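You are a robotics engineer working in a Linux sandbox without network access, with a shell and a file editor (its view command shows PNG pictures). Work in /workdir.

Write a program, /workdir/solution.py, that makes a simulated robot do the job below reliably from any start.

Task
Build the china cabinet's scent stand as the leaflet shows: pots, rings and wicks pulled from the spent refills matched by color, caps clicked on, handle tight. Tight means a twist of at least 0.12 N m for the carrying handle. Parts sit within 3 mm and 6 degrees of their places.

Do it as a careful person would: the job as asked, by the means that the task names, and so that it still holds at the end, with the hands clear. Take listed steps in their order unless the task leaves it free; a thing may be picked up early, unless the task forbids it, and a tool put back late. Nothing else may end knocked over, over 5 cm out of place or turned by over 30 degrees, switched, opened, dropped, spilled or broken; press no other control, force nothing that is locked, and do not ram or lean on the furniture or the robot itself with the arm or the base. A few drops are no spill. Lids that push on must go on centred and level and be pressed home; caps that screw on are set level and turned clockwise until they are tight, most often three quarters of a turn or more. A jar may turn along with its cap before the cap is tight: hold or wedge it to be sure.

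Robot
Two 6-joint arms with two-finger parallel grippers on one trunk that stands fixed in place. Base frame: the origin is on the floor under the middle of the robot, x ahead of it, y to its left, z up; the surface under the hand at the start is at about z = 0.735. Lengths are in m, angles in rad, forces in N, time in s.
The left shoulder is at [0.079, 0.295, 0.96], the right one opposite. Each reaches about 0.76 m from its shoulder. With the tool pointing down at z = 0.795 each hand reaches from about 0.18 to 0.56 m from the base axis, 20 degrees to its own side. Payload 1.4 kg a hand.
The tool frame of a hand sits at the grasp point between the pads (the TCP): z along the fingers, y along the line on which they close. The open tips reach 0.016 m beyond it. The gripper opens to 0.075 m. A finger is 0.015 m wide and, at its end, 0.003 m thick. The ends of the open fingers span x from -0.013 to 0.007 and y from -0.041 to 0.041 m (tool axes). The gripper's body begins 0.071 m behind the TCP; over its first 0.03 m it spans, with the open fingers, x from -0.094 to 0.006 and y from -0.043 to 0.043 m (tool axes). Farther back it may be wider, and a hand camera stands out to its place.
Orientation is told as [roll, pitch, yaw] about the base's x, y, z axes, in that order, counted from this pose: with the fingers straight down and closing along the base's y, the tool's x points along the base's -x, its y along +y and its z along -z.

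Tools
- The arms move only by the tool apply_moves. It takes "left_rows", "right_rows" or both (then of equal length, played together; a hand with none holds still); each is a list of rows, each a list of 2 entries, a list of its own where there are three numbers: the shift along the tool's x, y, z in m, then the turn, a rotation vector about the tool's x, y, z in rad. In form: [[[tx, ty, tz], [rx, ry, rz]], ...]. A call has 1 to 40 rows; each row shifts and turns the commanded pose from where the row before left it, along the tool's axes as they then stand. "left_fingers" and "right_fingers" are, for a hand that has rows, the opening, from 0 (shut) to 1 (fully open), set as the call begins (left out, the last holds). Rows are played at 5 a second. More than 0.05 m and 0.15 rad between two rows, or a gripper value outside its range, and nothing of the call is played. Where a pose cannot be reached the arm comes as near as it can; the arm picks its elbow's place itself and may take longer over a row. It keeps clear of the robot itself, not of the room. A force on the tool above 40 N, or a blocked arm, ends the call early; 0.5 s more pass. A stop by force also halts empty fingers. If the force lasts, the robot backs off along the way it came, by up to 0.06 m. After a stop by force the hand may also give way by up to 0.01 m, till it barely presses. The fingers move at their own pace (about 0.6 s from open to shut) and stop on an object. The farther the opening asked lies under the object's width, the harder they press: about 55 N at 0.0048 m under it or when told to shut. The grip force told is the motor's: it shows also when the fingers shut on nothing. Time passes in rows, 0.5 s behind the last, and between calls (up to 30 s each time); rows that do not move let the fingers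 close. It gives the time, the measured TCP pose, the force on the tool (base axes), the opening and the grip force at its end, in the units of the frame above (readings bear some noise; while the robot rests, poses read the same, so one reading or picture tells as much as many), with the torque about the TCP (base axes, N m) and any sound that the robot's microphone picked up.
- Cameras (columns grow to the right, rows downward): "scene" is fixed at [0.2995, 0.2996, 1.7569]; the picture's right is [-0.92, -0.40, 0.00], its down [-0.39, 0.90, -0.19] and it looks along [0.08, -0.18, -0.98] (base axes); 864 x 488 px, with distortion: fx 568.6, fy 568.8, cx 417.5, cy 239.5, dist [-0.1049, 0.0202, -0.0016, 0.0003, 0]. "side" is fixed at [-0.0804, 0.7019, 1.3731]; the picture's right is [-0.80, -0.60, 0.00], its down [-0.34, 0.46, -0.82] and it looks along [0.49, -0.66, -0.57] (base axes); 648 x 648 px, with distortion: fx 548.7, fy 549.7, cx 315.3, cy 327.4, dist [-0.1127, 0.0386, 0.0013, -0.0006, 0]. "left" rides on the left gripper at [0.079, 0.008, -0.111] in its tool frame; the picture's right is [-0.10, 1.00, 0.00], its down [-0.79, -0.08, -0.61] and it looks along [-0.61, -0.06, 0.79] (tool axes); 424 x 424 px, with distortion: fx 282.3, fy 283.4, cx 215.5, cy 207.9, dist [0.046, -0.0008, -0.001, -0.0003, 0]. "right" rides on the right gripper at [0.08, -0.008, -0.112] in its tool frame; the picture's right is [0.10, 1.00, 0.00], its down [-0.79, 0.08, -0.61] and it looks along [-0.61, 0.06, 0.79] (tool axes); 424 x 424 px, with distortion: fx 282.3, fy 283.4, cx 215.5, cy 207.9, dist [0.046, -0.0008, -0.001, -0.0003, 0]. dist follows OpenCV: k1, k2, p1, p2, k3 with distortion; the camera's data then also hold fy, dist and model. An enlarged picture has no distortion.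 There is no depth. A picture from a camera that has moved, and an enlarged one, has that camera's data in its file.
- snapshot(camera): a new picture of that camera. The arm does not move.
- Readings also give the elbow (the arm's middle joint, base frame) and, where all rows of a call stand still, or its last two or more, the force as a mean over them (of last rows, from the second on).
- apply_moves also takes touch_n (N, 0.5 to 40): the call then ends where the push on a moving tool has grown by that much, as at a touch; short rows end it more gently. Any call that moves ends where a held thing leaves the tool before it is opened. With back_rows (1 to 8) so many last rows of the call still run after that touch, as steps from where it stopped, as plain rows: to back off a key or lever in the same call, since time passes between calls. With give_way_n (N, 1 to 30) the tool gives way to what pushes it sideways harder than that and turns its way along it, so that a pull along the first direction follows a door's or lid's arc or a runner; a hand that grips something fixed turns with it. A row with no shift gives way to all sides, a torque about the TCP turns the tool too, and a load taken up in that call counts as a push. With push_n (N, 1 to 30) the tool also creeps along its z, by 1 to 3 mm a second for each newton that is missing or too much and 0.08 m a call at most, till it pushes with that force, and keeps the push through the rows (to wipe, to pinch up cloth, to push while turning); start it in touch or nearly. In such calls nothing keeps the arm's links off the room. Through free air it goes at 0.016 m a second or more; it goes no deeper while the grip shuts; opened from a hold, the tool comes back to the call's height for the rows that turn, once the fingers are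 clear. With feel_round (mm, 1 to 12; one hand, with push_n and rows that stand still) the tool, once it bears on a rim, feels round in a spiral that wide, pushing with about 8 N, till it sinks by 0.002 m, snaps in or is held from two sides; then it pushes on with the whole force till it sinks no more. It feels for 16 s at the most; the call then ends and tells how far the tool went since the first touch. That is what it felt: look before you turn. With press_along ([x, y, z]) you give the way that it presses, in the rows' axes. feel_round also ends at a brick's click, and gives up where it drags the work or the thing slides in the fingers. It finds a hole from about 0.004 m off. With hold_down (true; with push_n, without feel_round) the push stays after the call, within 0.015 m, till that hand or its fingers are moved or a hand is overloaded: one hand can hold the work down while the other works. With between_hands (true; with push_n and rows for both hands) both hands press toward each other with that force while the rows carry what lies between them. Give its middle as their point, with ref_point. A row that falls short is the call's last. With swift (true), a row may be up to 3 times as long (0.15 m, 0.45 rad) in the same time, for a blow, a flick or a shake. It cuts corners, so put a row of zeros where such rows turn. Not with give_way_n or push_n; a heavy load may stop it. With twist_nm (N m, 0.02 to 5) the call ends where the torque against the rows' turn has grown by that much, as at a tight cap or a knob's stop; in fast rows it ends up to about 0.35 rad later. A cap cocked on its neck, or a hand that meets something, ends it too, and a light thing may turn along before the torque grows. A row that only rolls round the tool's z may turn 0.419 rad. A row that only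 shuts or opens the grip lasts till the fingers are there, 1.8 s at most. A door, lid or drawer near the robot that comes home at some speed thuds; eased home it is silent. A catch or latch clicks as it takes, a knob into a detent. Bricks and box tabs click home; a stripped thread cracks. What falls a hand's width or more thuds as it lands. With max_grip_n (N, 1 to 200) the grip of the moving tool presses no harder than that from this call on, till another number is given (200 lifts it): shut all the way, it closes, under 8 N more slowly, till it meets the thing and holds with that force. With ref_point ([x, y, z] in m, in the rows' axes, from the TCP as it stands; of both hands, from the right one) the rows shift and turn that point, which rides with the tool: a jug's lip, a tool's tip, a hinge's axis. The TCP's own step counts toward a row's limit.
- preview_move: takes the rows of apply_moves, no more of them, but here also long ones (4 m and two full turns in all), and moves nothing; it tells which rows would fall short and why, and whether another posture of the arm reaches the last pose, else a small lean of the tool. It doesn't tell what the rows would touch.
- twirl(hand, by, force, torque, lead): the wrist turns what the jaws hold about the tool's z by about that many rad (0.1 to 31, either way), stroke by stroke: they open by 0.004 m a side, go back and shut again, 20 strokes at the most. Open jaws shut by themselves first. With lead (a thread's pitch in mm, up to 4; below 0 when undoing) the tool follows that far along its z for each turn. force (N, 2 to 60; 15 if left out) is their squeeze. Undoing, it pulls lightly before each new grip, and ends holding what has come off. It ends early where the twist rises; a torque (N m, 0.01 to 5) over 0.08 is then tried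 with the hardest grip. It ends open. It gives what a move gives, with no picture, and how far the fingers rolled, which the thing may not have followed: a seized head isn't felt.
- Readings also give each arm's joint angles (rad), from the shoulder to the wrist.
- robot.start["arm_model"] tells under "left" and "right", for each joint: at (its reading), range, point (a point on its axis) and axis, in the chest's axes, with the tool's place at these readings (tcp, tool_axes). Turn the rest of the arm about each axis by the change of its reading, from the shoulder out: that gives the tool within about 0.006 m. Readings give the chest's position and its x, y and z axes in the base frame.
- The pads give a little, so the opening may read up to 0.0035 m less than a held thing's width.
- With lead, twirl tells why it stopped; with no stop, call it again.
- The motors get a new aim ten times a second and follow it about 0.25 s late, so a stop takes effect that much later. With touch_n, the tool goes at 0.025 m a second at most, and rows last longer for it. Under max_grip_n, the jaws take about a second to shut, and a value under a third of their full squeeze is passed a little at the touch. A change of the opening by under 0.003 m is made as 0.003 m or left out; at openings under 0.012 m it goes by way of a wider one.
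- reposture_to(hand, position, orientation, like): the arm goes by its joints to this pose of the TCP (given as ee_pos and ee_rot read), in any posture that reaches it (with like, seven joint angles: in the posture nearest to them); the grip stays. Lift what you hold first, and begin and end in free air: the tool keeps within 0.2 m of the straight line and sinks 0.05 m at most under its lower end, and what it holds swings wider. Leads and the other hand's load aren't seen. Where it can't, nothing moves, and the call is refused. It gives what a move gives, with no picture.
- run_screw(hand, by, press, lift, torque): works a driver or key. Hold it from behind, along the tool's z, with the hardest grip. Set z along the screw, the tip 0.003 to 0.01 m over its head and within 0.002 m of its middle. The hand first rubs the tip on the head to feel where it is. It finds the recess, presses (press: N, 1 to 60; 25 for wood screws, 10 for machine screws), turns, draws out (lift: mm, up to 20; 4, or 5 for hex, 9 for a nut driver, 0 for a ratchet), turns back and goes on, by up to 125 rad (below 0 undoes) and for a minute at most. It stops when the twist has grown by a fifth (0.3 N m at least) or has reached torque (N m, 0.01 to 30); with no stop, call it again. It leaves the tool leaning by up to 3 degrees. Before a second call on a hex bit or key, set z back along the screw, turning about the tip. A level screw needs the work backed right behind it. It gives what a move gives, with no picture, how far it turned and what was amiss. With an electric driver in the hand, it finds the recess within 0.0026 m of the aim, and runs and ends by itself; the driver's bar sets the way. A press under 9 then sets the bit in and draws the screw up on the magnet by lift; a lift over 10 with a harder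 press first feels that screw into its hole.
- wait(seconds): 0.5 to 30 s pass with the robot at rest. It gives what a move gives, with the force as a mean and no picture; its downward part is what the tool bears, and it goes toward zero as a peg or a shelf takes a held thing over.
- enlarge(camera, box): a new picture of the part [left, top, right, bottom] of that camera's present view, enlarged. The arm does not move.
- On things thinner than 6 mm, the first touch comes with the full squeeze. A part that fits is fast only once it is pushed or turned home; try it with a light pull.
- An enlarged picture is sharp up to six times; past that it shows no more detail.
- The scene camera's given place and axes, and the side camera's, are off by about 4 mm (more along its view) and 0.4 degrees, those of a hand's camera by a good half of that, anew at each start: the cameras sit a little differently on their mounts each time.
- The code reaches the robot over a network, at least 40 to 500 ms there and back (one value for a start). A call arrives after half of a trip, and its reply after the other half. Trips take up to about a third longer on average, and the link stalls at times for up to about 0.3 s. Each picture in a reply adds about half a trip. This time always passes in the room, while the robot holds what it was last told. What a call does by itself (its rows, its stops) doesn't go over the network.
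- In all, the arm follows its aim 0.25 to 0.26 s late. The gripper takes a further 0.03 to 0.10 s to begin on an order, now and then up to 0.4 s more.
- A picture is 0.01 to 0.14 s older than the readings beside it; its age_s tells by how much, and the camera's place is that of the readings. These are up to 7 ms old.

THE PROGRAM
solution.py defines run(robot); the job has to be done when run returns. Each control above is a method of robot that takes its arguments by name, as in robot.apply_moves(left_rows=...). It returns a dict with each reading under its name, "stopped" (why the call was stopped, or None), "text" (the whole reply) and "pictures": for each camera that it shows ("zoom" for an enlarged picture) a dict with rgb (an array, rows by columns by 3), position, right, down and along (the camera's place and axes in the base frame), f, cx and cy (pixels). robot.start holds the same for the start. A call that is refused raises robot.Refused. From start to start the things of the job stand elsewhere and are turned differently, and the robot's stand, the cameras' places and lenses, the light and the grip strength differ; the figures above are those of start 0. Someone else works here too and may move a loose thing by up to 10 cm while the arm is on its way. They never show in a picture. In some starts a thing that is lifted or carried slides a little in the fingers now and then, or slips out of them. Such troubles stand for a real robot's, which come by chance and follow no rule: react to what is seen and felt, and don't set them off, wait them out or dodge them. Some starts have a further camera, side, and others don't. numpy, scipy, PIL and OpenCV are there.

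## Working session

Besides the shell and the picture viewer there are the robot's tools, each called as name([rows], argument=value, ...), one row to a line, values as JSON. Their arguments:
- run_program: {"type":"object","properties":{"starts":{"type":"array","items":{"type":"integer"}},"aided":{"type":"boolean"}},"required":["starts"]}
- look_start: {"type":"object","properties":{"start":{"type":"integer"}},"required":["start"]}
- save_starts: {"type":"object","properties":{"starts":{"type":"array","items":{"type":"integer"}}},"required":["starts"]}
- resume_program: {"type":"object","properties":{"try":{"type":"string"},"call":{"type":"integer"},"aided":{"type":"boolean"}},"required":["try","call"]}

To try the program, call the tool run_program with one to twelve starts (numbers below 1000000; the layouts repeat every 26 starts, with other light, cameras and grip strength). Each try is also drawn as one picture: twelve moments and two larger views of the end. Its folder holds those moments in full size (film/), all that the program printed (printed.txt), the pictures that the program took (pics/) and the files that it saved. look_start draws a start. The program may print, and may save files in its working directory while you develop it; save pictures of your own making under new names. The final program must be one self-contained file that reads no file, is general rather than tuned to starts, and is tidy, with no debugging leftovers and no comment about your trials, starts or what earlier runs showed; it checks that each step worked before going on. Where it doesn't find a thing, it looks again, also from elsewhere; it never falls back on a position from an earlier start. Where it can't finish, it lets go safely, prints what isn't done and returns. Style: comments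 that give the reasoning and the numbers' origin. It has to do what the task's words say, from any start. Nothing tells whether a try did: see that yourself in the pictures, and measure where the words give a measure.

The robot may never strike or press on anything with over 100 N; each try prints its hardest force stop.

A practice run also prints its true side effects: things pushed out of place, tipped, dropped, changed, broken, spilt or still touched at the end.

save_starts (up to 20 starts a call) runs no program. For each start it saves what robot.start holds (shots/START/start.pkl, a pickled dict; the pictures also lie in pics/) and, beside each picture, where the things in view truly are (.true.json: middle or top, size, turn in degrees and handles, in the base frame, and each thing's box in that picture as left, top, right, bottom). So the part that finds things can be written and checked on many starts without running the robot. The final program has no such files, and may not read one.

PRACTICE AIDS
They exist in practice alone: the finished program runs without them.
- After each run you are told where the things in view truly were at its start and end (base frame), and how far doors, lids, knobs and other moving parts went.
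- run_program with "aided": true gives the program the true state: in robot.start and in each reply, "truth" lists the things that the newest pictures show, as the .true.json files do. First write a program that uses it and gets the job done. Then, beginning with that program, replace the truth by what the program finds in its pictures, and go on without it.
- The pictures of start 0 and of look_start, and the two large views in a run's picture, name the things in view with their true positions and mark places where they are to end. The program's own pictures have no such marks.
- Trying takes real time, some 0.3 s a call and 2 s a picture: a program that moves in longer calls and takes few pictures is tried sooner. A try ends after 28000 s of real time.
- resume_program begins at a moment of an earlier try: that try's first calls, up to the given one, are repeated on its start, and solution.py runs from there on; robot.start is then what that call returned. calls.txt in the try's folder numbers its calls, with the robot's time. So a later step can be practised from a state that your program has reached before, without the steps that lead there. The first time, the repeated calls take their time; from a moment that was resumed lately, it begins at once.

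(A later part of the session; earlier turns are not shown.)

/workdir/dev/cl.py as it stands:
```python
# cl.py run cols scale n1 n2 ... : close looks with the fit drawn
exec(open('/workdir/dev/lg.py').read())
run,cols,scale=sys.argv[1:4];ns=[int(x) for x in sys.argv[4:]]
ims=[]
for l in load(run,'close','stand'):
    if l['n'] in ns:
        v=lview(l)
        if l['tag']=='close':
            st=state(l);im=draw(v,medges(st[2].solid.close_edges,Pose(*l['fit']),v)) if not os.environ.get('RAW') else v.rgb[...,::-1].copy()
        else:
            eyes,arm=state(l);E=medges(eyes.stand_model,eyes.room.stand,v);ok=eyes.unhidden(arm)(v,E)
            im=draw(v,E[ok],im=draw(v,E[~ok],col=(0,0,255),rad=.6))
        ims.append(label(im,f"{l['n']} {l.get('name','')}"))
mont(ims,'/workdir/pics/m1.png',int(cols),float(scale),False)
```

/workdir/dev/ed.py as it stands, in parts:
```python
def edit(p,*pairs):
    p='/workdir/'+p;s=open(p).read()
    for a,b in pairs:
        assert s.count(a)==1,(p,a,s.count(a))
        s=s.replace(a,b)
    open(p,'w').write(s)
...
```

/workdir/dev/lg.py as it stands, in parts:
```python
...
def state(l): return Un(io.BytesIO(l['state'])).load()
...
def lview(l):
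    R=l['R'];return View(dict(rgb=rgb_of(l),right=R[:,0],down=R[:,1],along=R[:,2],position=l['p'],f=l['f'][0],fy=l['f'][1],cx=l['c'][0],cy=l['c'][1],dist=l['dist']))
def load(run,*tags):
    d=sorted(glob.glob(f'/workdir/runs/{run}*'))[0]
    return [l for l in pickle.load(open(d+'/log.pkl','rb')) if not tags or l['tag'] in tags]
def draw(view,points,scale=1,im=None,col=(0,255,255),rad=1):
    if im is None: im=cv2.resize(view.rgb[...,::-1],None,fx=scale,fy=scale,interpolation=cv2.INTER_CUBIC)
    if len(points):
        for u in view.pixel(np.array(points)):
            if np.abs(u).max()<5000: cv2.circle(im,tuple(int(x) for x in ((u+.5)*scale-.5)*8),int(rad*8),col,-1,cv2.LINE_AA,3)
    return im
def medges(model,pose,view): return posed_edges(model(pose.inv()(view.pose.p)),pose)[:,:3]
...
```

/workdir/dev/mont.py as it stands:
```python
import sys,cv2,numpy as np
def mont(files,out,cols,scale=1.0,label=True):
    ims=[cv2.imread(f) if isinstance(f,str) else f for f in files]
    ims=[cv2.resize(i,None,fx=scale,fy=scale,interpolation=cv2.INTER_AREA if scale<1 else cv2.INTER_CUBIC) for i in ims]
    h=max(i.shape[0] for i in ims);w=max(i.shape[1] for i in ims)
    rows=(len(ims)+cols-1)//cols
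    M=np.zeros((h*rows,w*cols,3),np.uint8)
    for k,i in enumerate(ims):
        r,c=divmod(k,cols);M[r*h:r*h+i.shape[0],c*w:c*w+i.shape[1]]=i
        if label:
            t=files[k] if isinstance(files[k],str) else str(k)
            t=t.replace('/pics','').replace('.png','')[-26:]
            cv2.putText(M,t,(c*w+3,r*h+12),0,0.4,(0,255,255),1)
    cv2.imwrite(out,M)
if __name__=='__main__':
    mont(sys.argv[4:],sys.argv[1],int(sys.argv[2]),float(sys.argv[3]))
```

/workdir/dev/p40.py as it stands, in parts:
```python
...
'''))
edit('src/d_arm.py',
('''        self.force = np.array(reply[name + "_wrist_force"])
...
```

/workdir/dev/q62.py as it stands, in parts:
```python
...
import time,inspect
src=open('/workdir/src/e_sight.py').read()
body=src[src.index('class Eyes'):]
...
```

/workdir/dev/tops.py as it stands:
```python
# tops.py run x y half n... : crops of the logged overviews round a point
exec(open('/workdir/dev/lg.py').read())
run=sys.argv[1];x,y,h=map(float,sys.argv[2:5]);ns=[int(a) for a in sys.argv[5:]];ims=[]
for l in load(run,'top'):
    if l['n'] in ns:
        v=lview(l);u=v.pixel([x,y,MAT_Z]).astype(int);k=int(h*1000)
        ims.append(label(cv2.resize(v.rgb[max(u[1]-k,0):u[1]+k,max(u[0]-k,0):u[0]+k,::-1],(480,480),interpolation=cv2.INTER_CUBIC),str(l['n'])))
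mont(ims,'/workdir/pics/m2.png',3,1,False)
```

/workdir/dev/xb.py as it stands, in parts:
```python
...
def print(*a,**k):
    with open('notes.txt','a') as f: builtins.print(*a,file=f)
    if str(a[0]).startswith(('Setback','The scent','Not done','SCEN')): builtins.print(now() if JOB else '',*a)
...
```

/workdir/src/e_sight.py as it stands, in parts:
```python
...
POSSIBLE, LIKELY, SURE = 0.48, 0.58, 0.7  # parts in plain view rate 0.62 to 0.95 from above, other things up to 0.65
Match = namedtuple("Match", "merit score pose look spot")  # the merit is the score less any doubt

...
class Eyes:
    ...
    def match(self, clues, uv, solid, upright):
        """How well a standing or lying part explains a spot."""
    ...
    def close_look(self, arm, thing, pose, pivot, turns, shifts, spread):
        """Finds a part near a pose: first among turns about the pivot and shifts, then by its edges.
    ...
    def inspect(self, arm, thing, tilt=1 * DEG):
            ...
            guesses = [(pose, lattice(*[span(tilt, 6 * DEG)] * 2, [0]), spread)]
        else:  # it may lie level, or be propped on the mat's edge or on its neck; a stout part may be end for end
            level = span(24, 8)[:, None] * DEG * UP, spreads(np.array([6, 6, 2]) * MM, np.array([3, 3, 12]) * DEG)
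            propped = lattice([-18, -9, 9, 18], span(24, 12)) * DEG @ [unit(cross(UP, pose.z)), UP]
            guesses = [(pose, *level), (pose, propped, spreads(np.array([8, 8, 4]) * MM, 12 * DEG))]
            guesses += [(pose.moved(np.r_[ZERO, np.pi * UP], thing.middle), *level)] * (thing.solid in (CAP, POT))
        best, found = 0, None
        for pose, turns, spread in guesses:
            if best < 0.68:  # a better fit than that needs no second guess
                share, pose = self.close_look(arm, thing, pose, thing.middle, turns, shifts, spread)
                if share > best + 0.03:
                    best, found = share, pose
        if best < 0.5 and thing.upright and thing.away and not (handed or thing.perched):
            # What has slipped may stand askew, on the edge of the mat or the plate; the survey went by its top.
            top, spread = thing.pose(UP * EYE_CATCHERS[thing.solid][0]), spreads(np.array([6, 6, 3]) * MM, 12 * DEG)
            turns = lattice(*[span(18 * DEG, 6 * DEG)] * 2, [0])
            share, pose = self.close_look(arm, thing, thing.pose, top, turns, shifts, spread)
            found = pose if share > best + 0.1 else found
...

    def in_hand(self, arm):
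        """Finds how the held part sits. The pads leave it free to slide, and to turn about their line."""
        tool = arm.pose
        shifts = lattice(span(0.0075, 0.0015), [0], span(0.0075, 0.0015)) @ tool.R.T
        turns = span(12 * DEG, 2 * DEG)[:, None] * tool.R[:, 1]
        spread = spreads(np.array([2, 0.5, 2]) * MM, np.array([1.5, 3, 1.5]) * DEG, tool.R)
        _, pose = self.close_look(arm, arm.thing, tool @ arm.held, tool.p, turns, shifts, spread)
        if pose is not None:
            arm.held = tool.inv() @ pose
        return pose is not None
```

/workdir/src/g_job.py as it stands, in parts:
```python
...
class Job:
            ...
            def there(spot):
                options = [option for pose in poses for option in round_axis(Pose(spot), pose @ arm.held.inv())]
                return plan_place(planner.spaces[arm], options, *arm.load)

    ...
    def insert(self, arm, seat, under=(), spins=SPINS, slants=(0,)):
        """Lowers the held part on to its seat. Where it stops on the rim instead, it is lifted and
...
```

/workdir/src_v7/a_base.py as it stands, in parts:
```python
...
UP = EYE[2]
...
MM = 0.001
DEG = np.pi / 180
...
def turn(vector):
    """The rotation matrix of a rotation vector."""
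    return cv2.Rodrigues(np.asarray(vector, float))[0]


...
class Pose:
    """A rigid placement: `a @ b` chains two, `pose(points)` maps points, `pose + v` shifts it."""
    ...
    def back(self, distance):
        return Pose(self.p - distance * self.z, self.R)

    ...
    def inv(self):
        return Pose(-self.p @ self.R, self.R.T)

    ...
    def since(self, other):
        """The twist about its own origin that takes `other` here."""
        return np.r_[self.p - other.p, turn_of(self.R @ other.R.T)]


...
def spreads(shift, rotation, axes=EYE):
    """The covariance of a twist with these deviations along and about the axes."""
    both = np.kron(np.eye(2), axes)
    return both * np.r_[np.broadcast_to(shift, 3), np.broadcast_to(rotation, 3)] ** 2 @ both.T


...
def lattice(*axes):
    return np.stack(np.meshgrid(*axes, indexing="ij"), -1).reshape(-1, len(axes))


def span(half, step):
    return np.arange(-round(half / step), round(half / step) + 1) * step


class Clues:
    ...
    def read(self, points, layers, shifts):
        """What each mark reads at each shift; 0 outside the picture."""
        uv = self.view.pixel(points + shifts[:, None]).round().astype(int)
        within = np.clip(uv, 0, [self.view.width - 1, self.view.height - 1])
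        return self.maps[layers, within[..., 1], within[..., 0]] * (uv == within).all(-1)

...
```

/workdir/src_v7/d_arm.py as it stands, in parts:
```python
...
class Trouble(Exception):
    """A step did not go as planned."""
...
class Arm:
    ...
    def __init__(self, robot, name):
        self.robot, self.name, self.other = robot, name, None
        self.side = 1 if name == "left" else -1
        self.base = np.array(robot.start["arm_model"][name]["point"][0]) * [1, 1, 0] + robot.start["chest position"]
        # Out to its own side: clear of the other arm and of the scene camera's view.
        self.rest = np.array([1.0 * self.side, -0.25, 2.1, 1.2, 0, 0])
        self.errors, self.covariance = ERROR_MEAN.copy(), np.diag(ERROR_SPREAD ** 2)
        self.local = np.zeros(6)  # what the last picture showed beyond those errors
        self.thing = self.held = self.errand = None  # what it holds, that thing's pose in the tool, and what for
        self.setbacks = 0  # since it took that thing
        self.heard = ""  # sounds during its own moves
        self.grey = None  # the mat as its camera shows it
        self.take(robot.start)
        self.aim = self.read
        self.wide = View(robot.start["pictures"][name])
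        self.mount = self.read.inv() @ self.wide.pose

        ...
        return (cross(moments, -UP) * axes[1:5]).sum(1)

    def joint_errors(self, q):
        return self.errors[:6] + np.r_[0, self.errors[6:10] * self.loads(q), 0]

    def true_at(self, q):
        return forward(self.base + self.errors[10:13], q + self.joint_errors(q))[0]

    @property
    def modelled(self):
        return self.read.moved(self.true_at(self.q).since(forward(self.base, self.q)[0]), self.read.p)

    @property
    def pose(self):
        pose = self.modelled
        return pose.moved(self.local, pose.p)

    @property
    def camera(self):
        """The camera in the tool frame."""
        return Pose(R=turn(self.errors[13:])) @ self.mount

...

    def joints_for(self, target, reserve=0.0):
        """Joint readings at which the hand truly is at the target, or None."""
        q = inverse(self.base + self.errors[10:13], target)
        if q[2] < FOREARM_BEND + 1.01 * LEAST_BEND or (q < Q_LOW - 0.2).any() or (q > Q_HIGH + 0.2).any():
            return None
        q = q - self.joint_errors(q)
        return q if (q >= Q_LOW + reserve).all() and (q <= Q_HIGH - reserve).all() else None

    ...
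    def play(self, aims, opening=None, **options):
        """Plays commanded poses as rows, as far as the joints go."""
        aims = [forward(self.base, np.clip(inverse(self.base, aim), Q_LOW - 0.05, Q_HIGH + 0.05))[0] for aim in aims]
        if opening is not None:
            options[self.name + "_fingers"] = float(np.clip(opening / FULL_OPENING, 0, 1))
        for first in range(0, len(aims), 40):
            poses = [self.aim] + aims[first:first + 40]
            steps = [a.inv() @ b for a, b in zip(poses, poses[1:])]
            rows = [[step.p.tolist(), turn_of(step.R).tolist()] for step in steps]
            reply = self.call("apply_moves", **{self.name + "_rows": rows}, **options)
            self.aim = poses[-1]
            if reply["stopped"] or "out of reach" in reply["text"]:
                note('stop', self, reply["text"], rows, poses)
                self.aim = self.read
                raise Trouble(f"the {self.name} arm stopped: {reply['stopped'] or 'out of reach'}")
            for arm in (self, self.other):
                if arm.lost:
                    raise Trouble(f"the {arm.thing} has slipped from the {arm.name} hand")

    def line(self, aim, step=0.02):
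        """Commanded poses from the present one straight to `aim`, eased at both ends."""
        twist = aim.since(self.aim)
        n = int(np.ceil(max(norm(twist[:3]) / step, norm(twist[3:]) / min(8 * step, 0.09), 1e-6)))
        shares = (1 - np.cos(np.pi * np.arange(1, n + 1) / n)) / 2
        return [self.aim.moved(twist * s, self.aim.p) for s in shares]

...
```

```bash
cd /workdir; RAW=1 python3 dev/cl.py 056_start7 4 1 90 111 112 129; python3 dev/tops.py 056_start7 .4 .35 .3 84 104 109 127 139 144; cut -c1-200 runs/056_start14/notes.txt | sed -n '8,50p'
```

```text
[  43 t   92 r  167 c  33] search right [ 0.3557 -0.0032  0.743 ] ['cap', 'cap']
[  45 t   95 r  174 c  35] search right [ 0.5357 -0.0015  0.743 ] ['cap', 'cap']
[  48 t  105 r  186 c  37] search left [0.3539 0.1968 0.743 ] ['cap', 'cap']
[  50 t  109 r  196 c  40] search left [0.5339 0.1985 0.743 ] []
[  50 t  109 r  196 c  40] plan yellow pot left cost 0.0 at [ 0.365  -0.0262  0.7732] rest None
[  53 t  117 r  203 c  41]   close left yellow pot  score 0.82 share 0.80/224 moved [1.4 0.2 3.2] [-0.5 -0.1  0. ] no truth
[  58 t  123 r  209 c  41] clasp left yellow pot lean 20 w 0.0417
[  61 t  128 r  219 c  41]   stand left moved [-0.  -1.5  0.3]
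[  62 t  128 r  221 c  42]   close left yellow pot held score 0.38 share 0.27/207 moved [-7.   2.8 -4.5] [-0.5 -2.3  0. ] no truth
Setback: the yellow pot has shifted in the fingers.
[  72 t  138 r  245 c  43] check stand share 0.89/359 [ 0. -0.] -0.0
[  77 t  138 r  315 c  69] survey loose 10 built 0 missing ['cap', 'cap']
[  79 t  173 r  342 c  69]   stand left moved [ 0.4  0.5 -0.6]
[  80 t  173 r  344 c  70]   close left yellow pot held score 0.43 share 0.30/204 moved [-3.9 -0.3 -9.7] [ 0.5 -2.2  0.1] no truth
Setback: the yellow pot has shifted in the fingers.
[  90 t  183 r  366 c  71] check stand share 0.88/359 [ 0. -0.] 0.0
[  95 t  183 r  436 c  96] survey loose 10 built 0 missing ['cap', 'cap']
[  97 t  216 r  464 c  96]   close left yellow pot held score 0.41 share 0.28/204 moved [-4.   3.7 -7.3] [-1.3 -1.7  0. ] no truth
[  99 t  222 r  478 c  96] STOP left [-0.89    0.679   1.813   0.298   0.0138  0.007 ] 10 [-0.8916  0.6972  1.8315  0.3498  0.0132  0.0046] ['stopped in row 9 (left hand): the held thing left the tool
Setback: the left arm stopped: stopped in row 9 (left hand): the held thing left the tool; the commanded pose is now the measured one.
[ 109 t  232 r  502 c  98] check stand share 0.89/359 [-0.  0.] 0.0
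[ 114 t  232 r  549 c 119] survey loose 10 built 0 missing ['cap', 'cap']
[ 116 t  262 r  577 c 119]   close left yellow pot held score 0.45 share 0.22/145 moved [ 0.4 -1.2  2.2] [-0.6 -1.4  0. ] no truth
[ 120 t  267 r  585 c 119] down left yellow pot [ 0.3255 -0.0227  0.743 ]
[ 126 t  272 r  594 c 120] check stand share 0.89/359 [-0. -0.] 0.0
[ 131 t  272 r  652 c 150] survey loose 11 built 0 missing ['cap', 'cap']
[ 134 t  308 r  679 c 155] search left [0.532  0.3985 0.743 ] ['cap']
[ 136 t  316 r  687 c 157] search left [0.5339 0.1985 0.743 ] []
[ 136 t  316 r  689 c 158] plan yellow pot right cost 1.8 at [ 0.3048 -0.0012  0.7646] rest [ 0.3852 -0.0224  0.7771]
[ 140 t  332 r  702 c 159]   close right yellow pot  score 0.73 share 0.79/211 moved [-5.6  2.2 -2.2] [-0.1 -0.1 -1.9] no truth
[ 144 t  337 r  709 c 159] clasp right yellow pot lean 50 w 0.0411
[ 147 t  344 r  723 c 159]   close right yellow pot held score 0.77 share 0.87/153 moved [-0.8  0.3  0.1] [-0.1  0.2 -0. ] no truth
[ 151 t  349 r  732 c 159] down right yellow pot [ 0.3863 -0.0214  0.743 ]
[ 157 t  356 r  743 c 160] check stand share 0.90/359 [-0. -0.] -0.0
[ 162 t  356 r  801 c 193] survey loose 11 built 0 missing ['cap', 'cap']
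[ 164 t  395 r  819 c 196] search left [0.5339 0.1985 0.743 ] []
[ 164 t  395 r  819 c 196] plan yellow pot left cost 0.0 at [ 0.3899 -0.0253  0.7732] rest None
[ 167 t  402 r  825 c 196]   close left yellow pot  score 0.78 share 0.80/223 moved [-0.  -0.7  2.9] [-0.4 -0.2  0. ] no truth
[ 170 t  406 r  829 c 196] clasp left yellow pot lean 20 w 0.0408
[ 173 t  411 r  837 c 196]   stand left moved [ 0.2  1.2 -1.3]
[ 174 t  411 r  839 c 197]   close left yellow pot held score 0.82 share 0.78/189 moved [0.1 0.1 0.5] [-0.   0.1  0. ] no truth
[ 176 t  413 r  843 c 197]   stand left moved [-0.2 -0.6  1. ]
[ 182 t  418 r  847 c 197] above left yellow pot lean 20 miss [-0.5  0.4 12. ]
```

View /workdir/pics/m1.png

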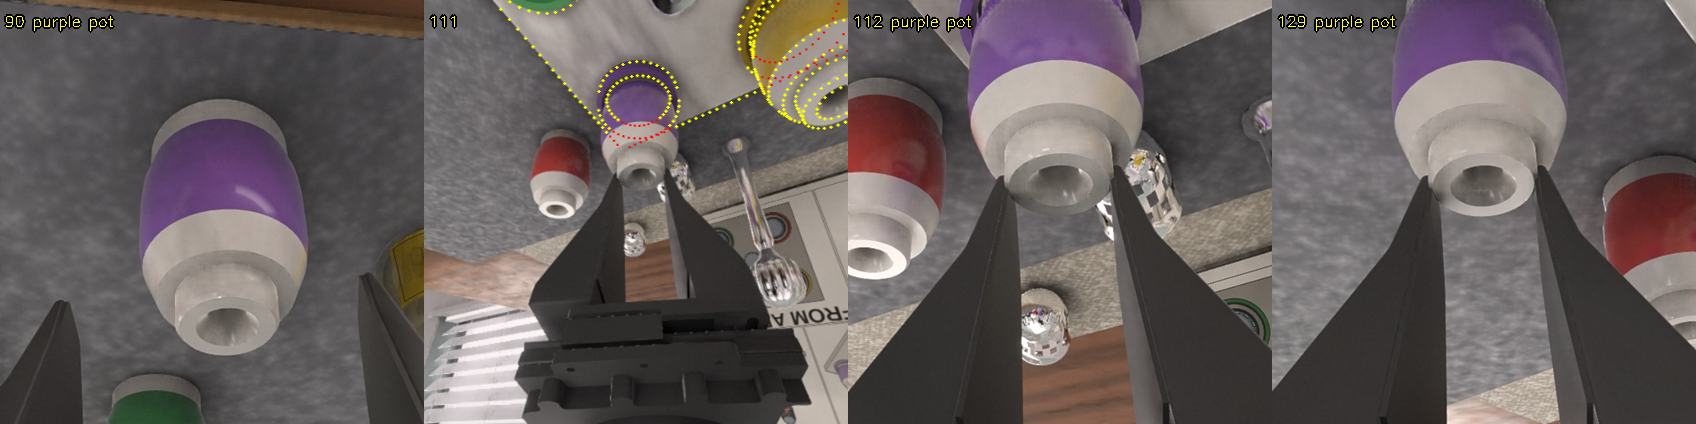

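View /workdir/pics/m2.png

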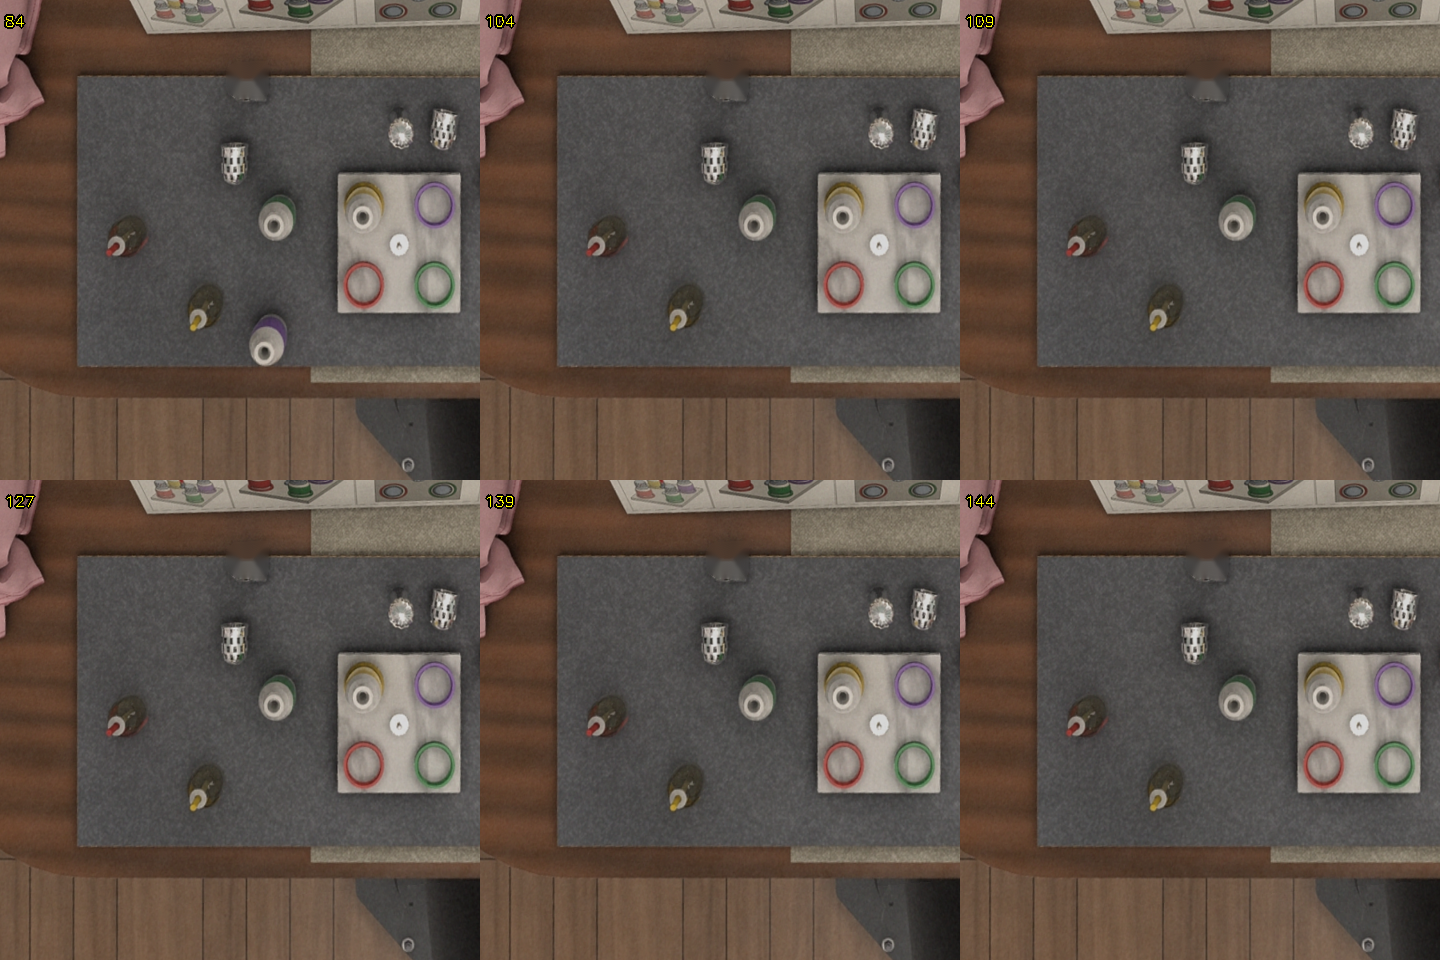

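```bash
cd /workdir; RAW=1 python3 dev/cl.py 056_start14 4 1 62 80 97 116; grep -l "shifted in the fingers" runs/*/notes.txt | while read f; do echo $f $(grep -h "shifted in the fingers" $f | cut -c10-40 | tr '\n' ';'); done; python3 - <<'E'
exec(open('/workdir/dev/lg.py').read())
for run,ns in (('056_start14',(62,80,97,116)),('056_start7',(112,129))):
    for l in load(run,'close'):
        if l['n'] in ns: print(run,l['n'],state(l)[1].width)
E
```

```text
runs/056_start14/notes.txt the yellow pot has shifted in t;the yellow pot has shifted in t;
runs/056_start7/notes.txt the purple pot has shifted in t;
056_start14 62 0.0366
056_start14 80 0.0363
056_start14 97 0.036
056_start14 116 0.0225
056_start7 112 0.023
056_start7 129 0.023
```

View /workdir/pics/m1.png

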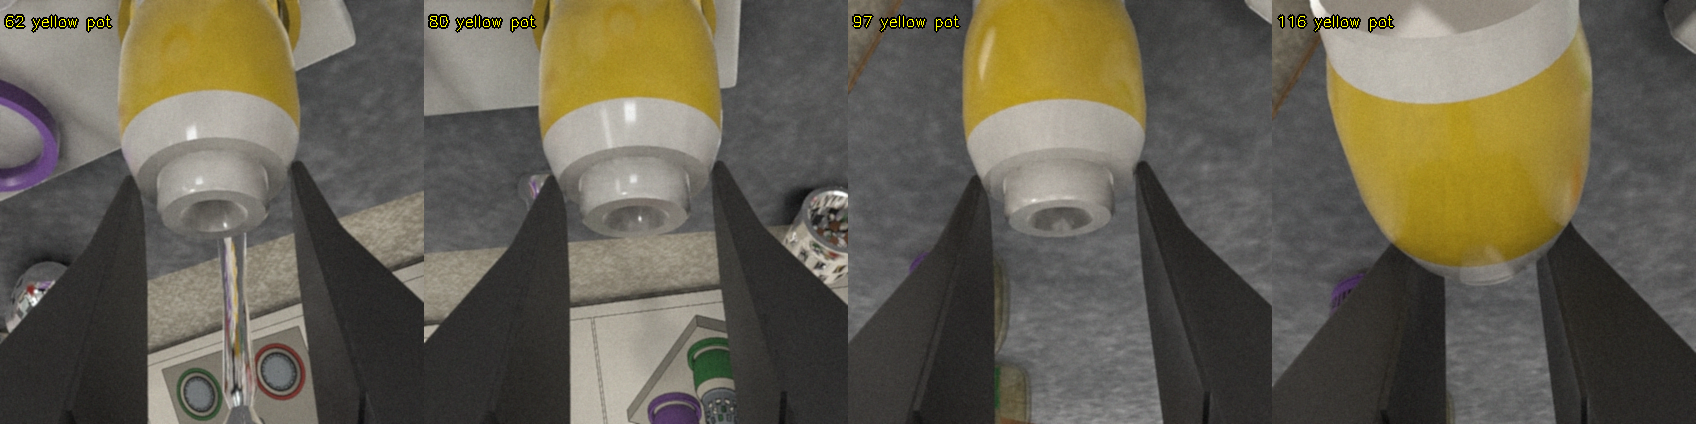

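```bash
cd /workdir; cat > dev/q65.py <<'E'
# natural slips: what was held, how long after the clasp, and what followed
import glob,re
for f in sorted(glob.glob('/workdir/runs/0[2-5]*/notes.txt')):
    L=open(f).read().split('\n')
    if any(l.startswith('SCEN from') for l in L): continue
    last={};prev=''
    for i,l in enumerate(L):
        m=re.match(r'\[ *(\d+) t *(\d+).*?\] *(.*)',l)
        if m and m[3].startswith('clasp'): last[m[3].split()[1]]=(int(m[1]),int(m[2]),m[3])
        if l.startswith('Setback') and ('left the tool' in l or 'slipped' in l):
            side='left' if ('left arm' in l or 'left hand' in l) else 'right'
            c=last.get(side);p=re.match(r'\[ *(\d+) t *(\d+)',L[i-1])
            if c and p: print(f.split('/')[3],c[2][6:],'| +',int(p[1])-c[0],'calls',int(p[2])-c[1],'s |',l[9:52],'|',[x[9:45] for x in L[i+1:i+8] if x.startswith('Setback')])
E
python3 dev/q65.py | cut -c1-230
```

```text
028_start105 left red pot lean 20 w 0.0413 | + 0 calls 0 s | the left arm stopped: stopped in row 6 (lef | []
028_start108 right handle lean 33 w 0.0277 | + 0 calls 0 s | the right arm stopped: stopped in row 1 (ri | []
028_start115 left cap lean 41 w 0.0309 | + 0 calls 0 s | the left arm stopped: stopped in row 4 (lef | ['the cap is out of reach.', 'the cap is out of reach.']
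031_start111 left red pot lean 19 w 0.0418 | + 2 calls 4 s | the left arm stopped: stopped in row 7 (lef | ['the right arm stopped: stopped in ro']
031_start111 right red pot lean 10 w 0.0411 | + 1 calls 2 s | the right arm stopped: stopped in row 4 (ri | []
034_start58 left handle lean 27 w 0.0267 | + 1 calls 1 s | the handle has slipped from the left hand. | ['the fingers shut to 0.0 mm on the ha']
034_start69 left purple refill lean 20 w 0.0054 | + 2 calls 2 s | the purple refill has slipped from the left | ['the fingers shut to 0.0 mm on the pu']
034_start69 left purple refill lean 38 w 0.0054 | + 13 calls 28 s | the purple wick has slipped from the left h | ['the right arm stopped: stopped in ro']
034_start69 left purple empty refill lean 67 w 0.0171 | + 3 calls 5 s | the right arm stopped: stopped in row 9 (le | []
034_start73 left purple refill lean 20 w 0.0053 | + 2 calls 1 s | the purple refill has slipped from the left | []
034_start73 left purple refill lean 20 w 0.0053 | + 14 calls 29 s | the purple wick has slipped from the left h | []
034_start75 left handle lean 27 w 0.0277 | + 1 calls 1 s | the handle has slipped from the left hand. | []
034_start75 left handle lean 38 w 0.027 | + 1 calls 2 s | the left arm stopped: stopped in row 4 (lef | []
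034_start75 right handle lean 51 w 0.0274 | + 1 calls 1 s | the right arm stopped: stopped in row 4 (ri | []
035_start53 left yellow empty refill lean 36 w 0.0405 | + 1 calls 2 s | the left arm stopped: stopped in row 4 (lef | []
035_start59 left red refill lean 20 w 0.0055 | + 2 calls 2 s | the red refill has slipped from the left ha | []
035_start61 right purple refill lean 27 w 0.0055 | + 2 calls 1 s | the purple refill has slipped from the righ | []
035_start62 left red refill lean 20 w 0.0054 | + 2 calls 1 s | the red refill has slipped from the left ha | []
035_start64 right purple refill lean 20 w 0.0052 | + 2 calls 2 s | the purple refill has slipped from the righ | []
038_start210 right red pot lean 20 w 0.041 | + 2 calls 5 s | the right arm stopped: stopped in row 12 (r | ['the red pot is not where it was.']
038_start210 right handle lean 27 w 0.0274 | + 1 calls 2 s | the right arm stopped: stopped in row 4 (ri | []
038_start233 right purple pot lean 27 w 0.0418 | + 2 calls 4 s | the right arm stopped: stopped in row 6 (ri | []
038_start233 left handle lean 20 w 0.0278 | + 1 calls 2 s | the left arm stopped: stopped in row 4 (lef | []
053_start273 left handle lean 27 w 0.0273 | + 1 calls 2 s | the left arm stopped: stopped in row 4 (lef | []
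053_start275 right red pot lean 20 w 0.042 | + 2 calls 4 s | the right arm stopped: stopped in row 7 (ri | []
053_start277 left yellow refill lean 20 w 0.0052 | + 14 calls 29 s | the left arm stopped: stopped in row 7 (lef | []
053_start278 left cap lean 50 w 0.031 | + 1 calls 1 s | the left arm stopped: stopped in row 4 (lef | []
053_start283 left red refill lean 20 w 0.0054 | + 1 calls 2 s | the left arm stopped: stopped in row 4 (lef | []
054_start284 left green pot lean 20 w 0.0415 | + 1 calls 2 s | the left arm stopped: stopped in row 4 (lef | []
054_start286 left cap lean 16 w 0.0312 | + 1 calls 1 s | the left arm stopped: stopped in row 4 (lef | []
054_start292 right purple refill lean 61 w 0.04 | + 2 calls 7 s | the right arm stopped: stopped in row 8 (ri | []
056_start11 right yellow refill lean 61 w 0.0392 | + 2 calls 6 s | the right arm stopped: stopped in row 7 (ri | []
056_start14 left yellow pot lean 20 w 0.0417 | + 41 calls 99 s | the left arm stopped: stopped in row 9 (lef | []
056_start7 left purple pot lean 20 w 0.0418 | + 1 calls 2 s | the left arm stopped: stopped in row 4 (lef | ['the purple pot has shifted in the fi']
```

```bash
cd /workdir; cat > /tmp/ed1.py <<'E'
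import sys;sys.path.insert(0,'/workdir/dev')
from ed import edit
s=open('src/e_sight.py').read()
old=s[s.index('    def in_hand(self, arm):'):]
edit('src/e_sight.py',
(old,'''    def in_hand(self, arm, other_holds=()):
        """Finds how the held part sits. The pads leave it free to slide, and to turn about their line."""
        tool, best = arm.pose, 0
        shifts = lattice(span(0.0075, 0.0015), [0], span(0.0075, 0.0015)) @ tool.R.T
        turns = span(12 * DEG, 2 * DEG)[:, None] * tool.R[:, 1]
        spread = spreads(np.array([2, 0.5, 2]) * MM, np.array([1.5, 3, 1.5]) * DEG, tool.R)
        for held in (arm.held, *other_holds):
            if best < GOOD_FIT:
                share, pose = self.close_look(arm, arm.thing, tool @ held, tool.p, turns, shifts, spread)
                if share > best:
                    best, arm.held = share, tool.inv() @ pose
        return best > 0

    def find_hold(self, arm, slid):
        """A part that slips may be caught again near the fingertips, wherever it is as wide as
        they are open, and may swing there. Tells whether it now hangs by such a hold."""
        solid, was = arm.thing.solid, arm.held
        if not slid and self.in_hand(arm):
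            return False
        heights = np.arange(solid.height - 3 * MM, 0, -MM)
        misfit = np.abs(2 * np.interp(heights, solid.z, solid.r) - arm.width - 1.5 * MM)  # the pads give a little
        holds = [Pose(0.01 * UP, turn([0, angle, 0]) @ was.R).back(height)
                 for angle in sorted(span(96 * DEG, 24 * DEG), key=abs)
                 for height in heights[misfit < misfit.min() + 2 * MM][::8]]
        if slid:  # should it not be seen, the opening is all there is to go by
            arm.held = holds.pop(0)
        return self.in_hand(arm, holds) or slid
'''),
('''            if best < 0.68:  # a better fit than that needs no second guess
''','''            if best < GOOD_FIT:
'''),
('''Match = namedtuple(''','''GOOD_FIT = 0.68  # with this share of its edges found, a close look needs no second guess
Match = namedtuple('''))
edit('src/d_arm.py',
('''        self.setbacks = 0  # since it took that thing
''','''        self.setbacks = 0  # since it took that thing
        self.grasp = 0.0  # the least width of that thing where it is held
'''),
('''    def joints_for(self''','''    @property
    def slid(self):
        """Whether the fingers have shut farther than the pads' give of 3.5 mm explains."""
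        return self.thing is not None and self.width < self.grasp - 0.004

    def joints_for(self'''),
('''                if arm.lost:
                    raise Trouble(f"the {arm.thing} has slipped from the {arm.name} hand")
''','''                if arm.lost or arm.slid:
                    raise Trouble(f"the {arm.thing} has slipped in the {arm.name} hand")
'''))
E
python3 /tmp/ed1.py
cat > dev/q66.py <<'E'
# the wide in-hand search on logged pictures (each look gets the one logged picture)
exec(open('/workdir/dev/lg.py').read())
import time
ims=[]
def note(tag,*a):
    if tag=='close': LAST.append((round(a[9],2),round(a[11].share,2)))
for run,ns in (('056_start14',(62,80,97,116)),('056_start7',(112,129))):
    for l in load(run,'close'):
        if l['n'] in ns:
            eyes,arm,thing=state(l)[:3];v=lview(l);arm.look=lambda *a:v;LAST=[];t0=time.time();was=arm.held
            r=eyes.find_hold(arm,True);print(run,l['n'],r,LAST,arm.held.since(was)*[1e3,1e3,1e3,57,57,57],round(time.time()-t0,1))
            ims.append(draw(v,medges(thing.solid.close_edges,arm.pose@arm.held,v)))
mont(ims,'/workdir/pics/m1.png',3,1,False)
E
python3 dev/q66.py
```

```text
056_start14 62 True [(np.float64(0.65), 0.78)] [19.2965  0.3406 22.5535 -0.2147  8.3056  0.0308] 0.5
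056_start14 80 True [(np.float64(0.69), 0.78)] [22.4081  0.5253 20.6413 -0.4654 13.0999  0.2815] 0.4
056_start14 97 True [(np.float64(0.64), 0.73)] [23.3836  0.453  20.3488 -0.3734 14.7005  0.2148] 0.4
056_start14 116 True [(np.float64(0.33), 0.14), (np.float64(0.43), 0.18), (np.float64(0.35), 0.12), (np.float64(0.44), 0.21), (np.float64(0.33), 0.13), (np.float64(0.47), 0.27), (np.float64(0.57), 0.4), (np.float64(0.29), 0.28), (np.float64(0.66), 0.37)] [ 41.3546   0.1121 -56.5262  -0.0483 101.1147   0.1317] 3.1
056_start7 112 True [(np.float64(0.67), 0.82)] [15.0688  0.0799 34.4826 -0.1018  1.3545  0.0723] 0.5
056_start7 129 True [(np.float64(0.64), 0.79)] [14.7249  0.0122 34.5634 -0.0451  0.985   0.0476] 0.4
```

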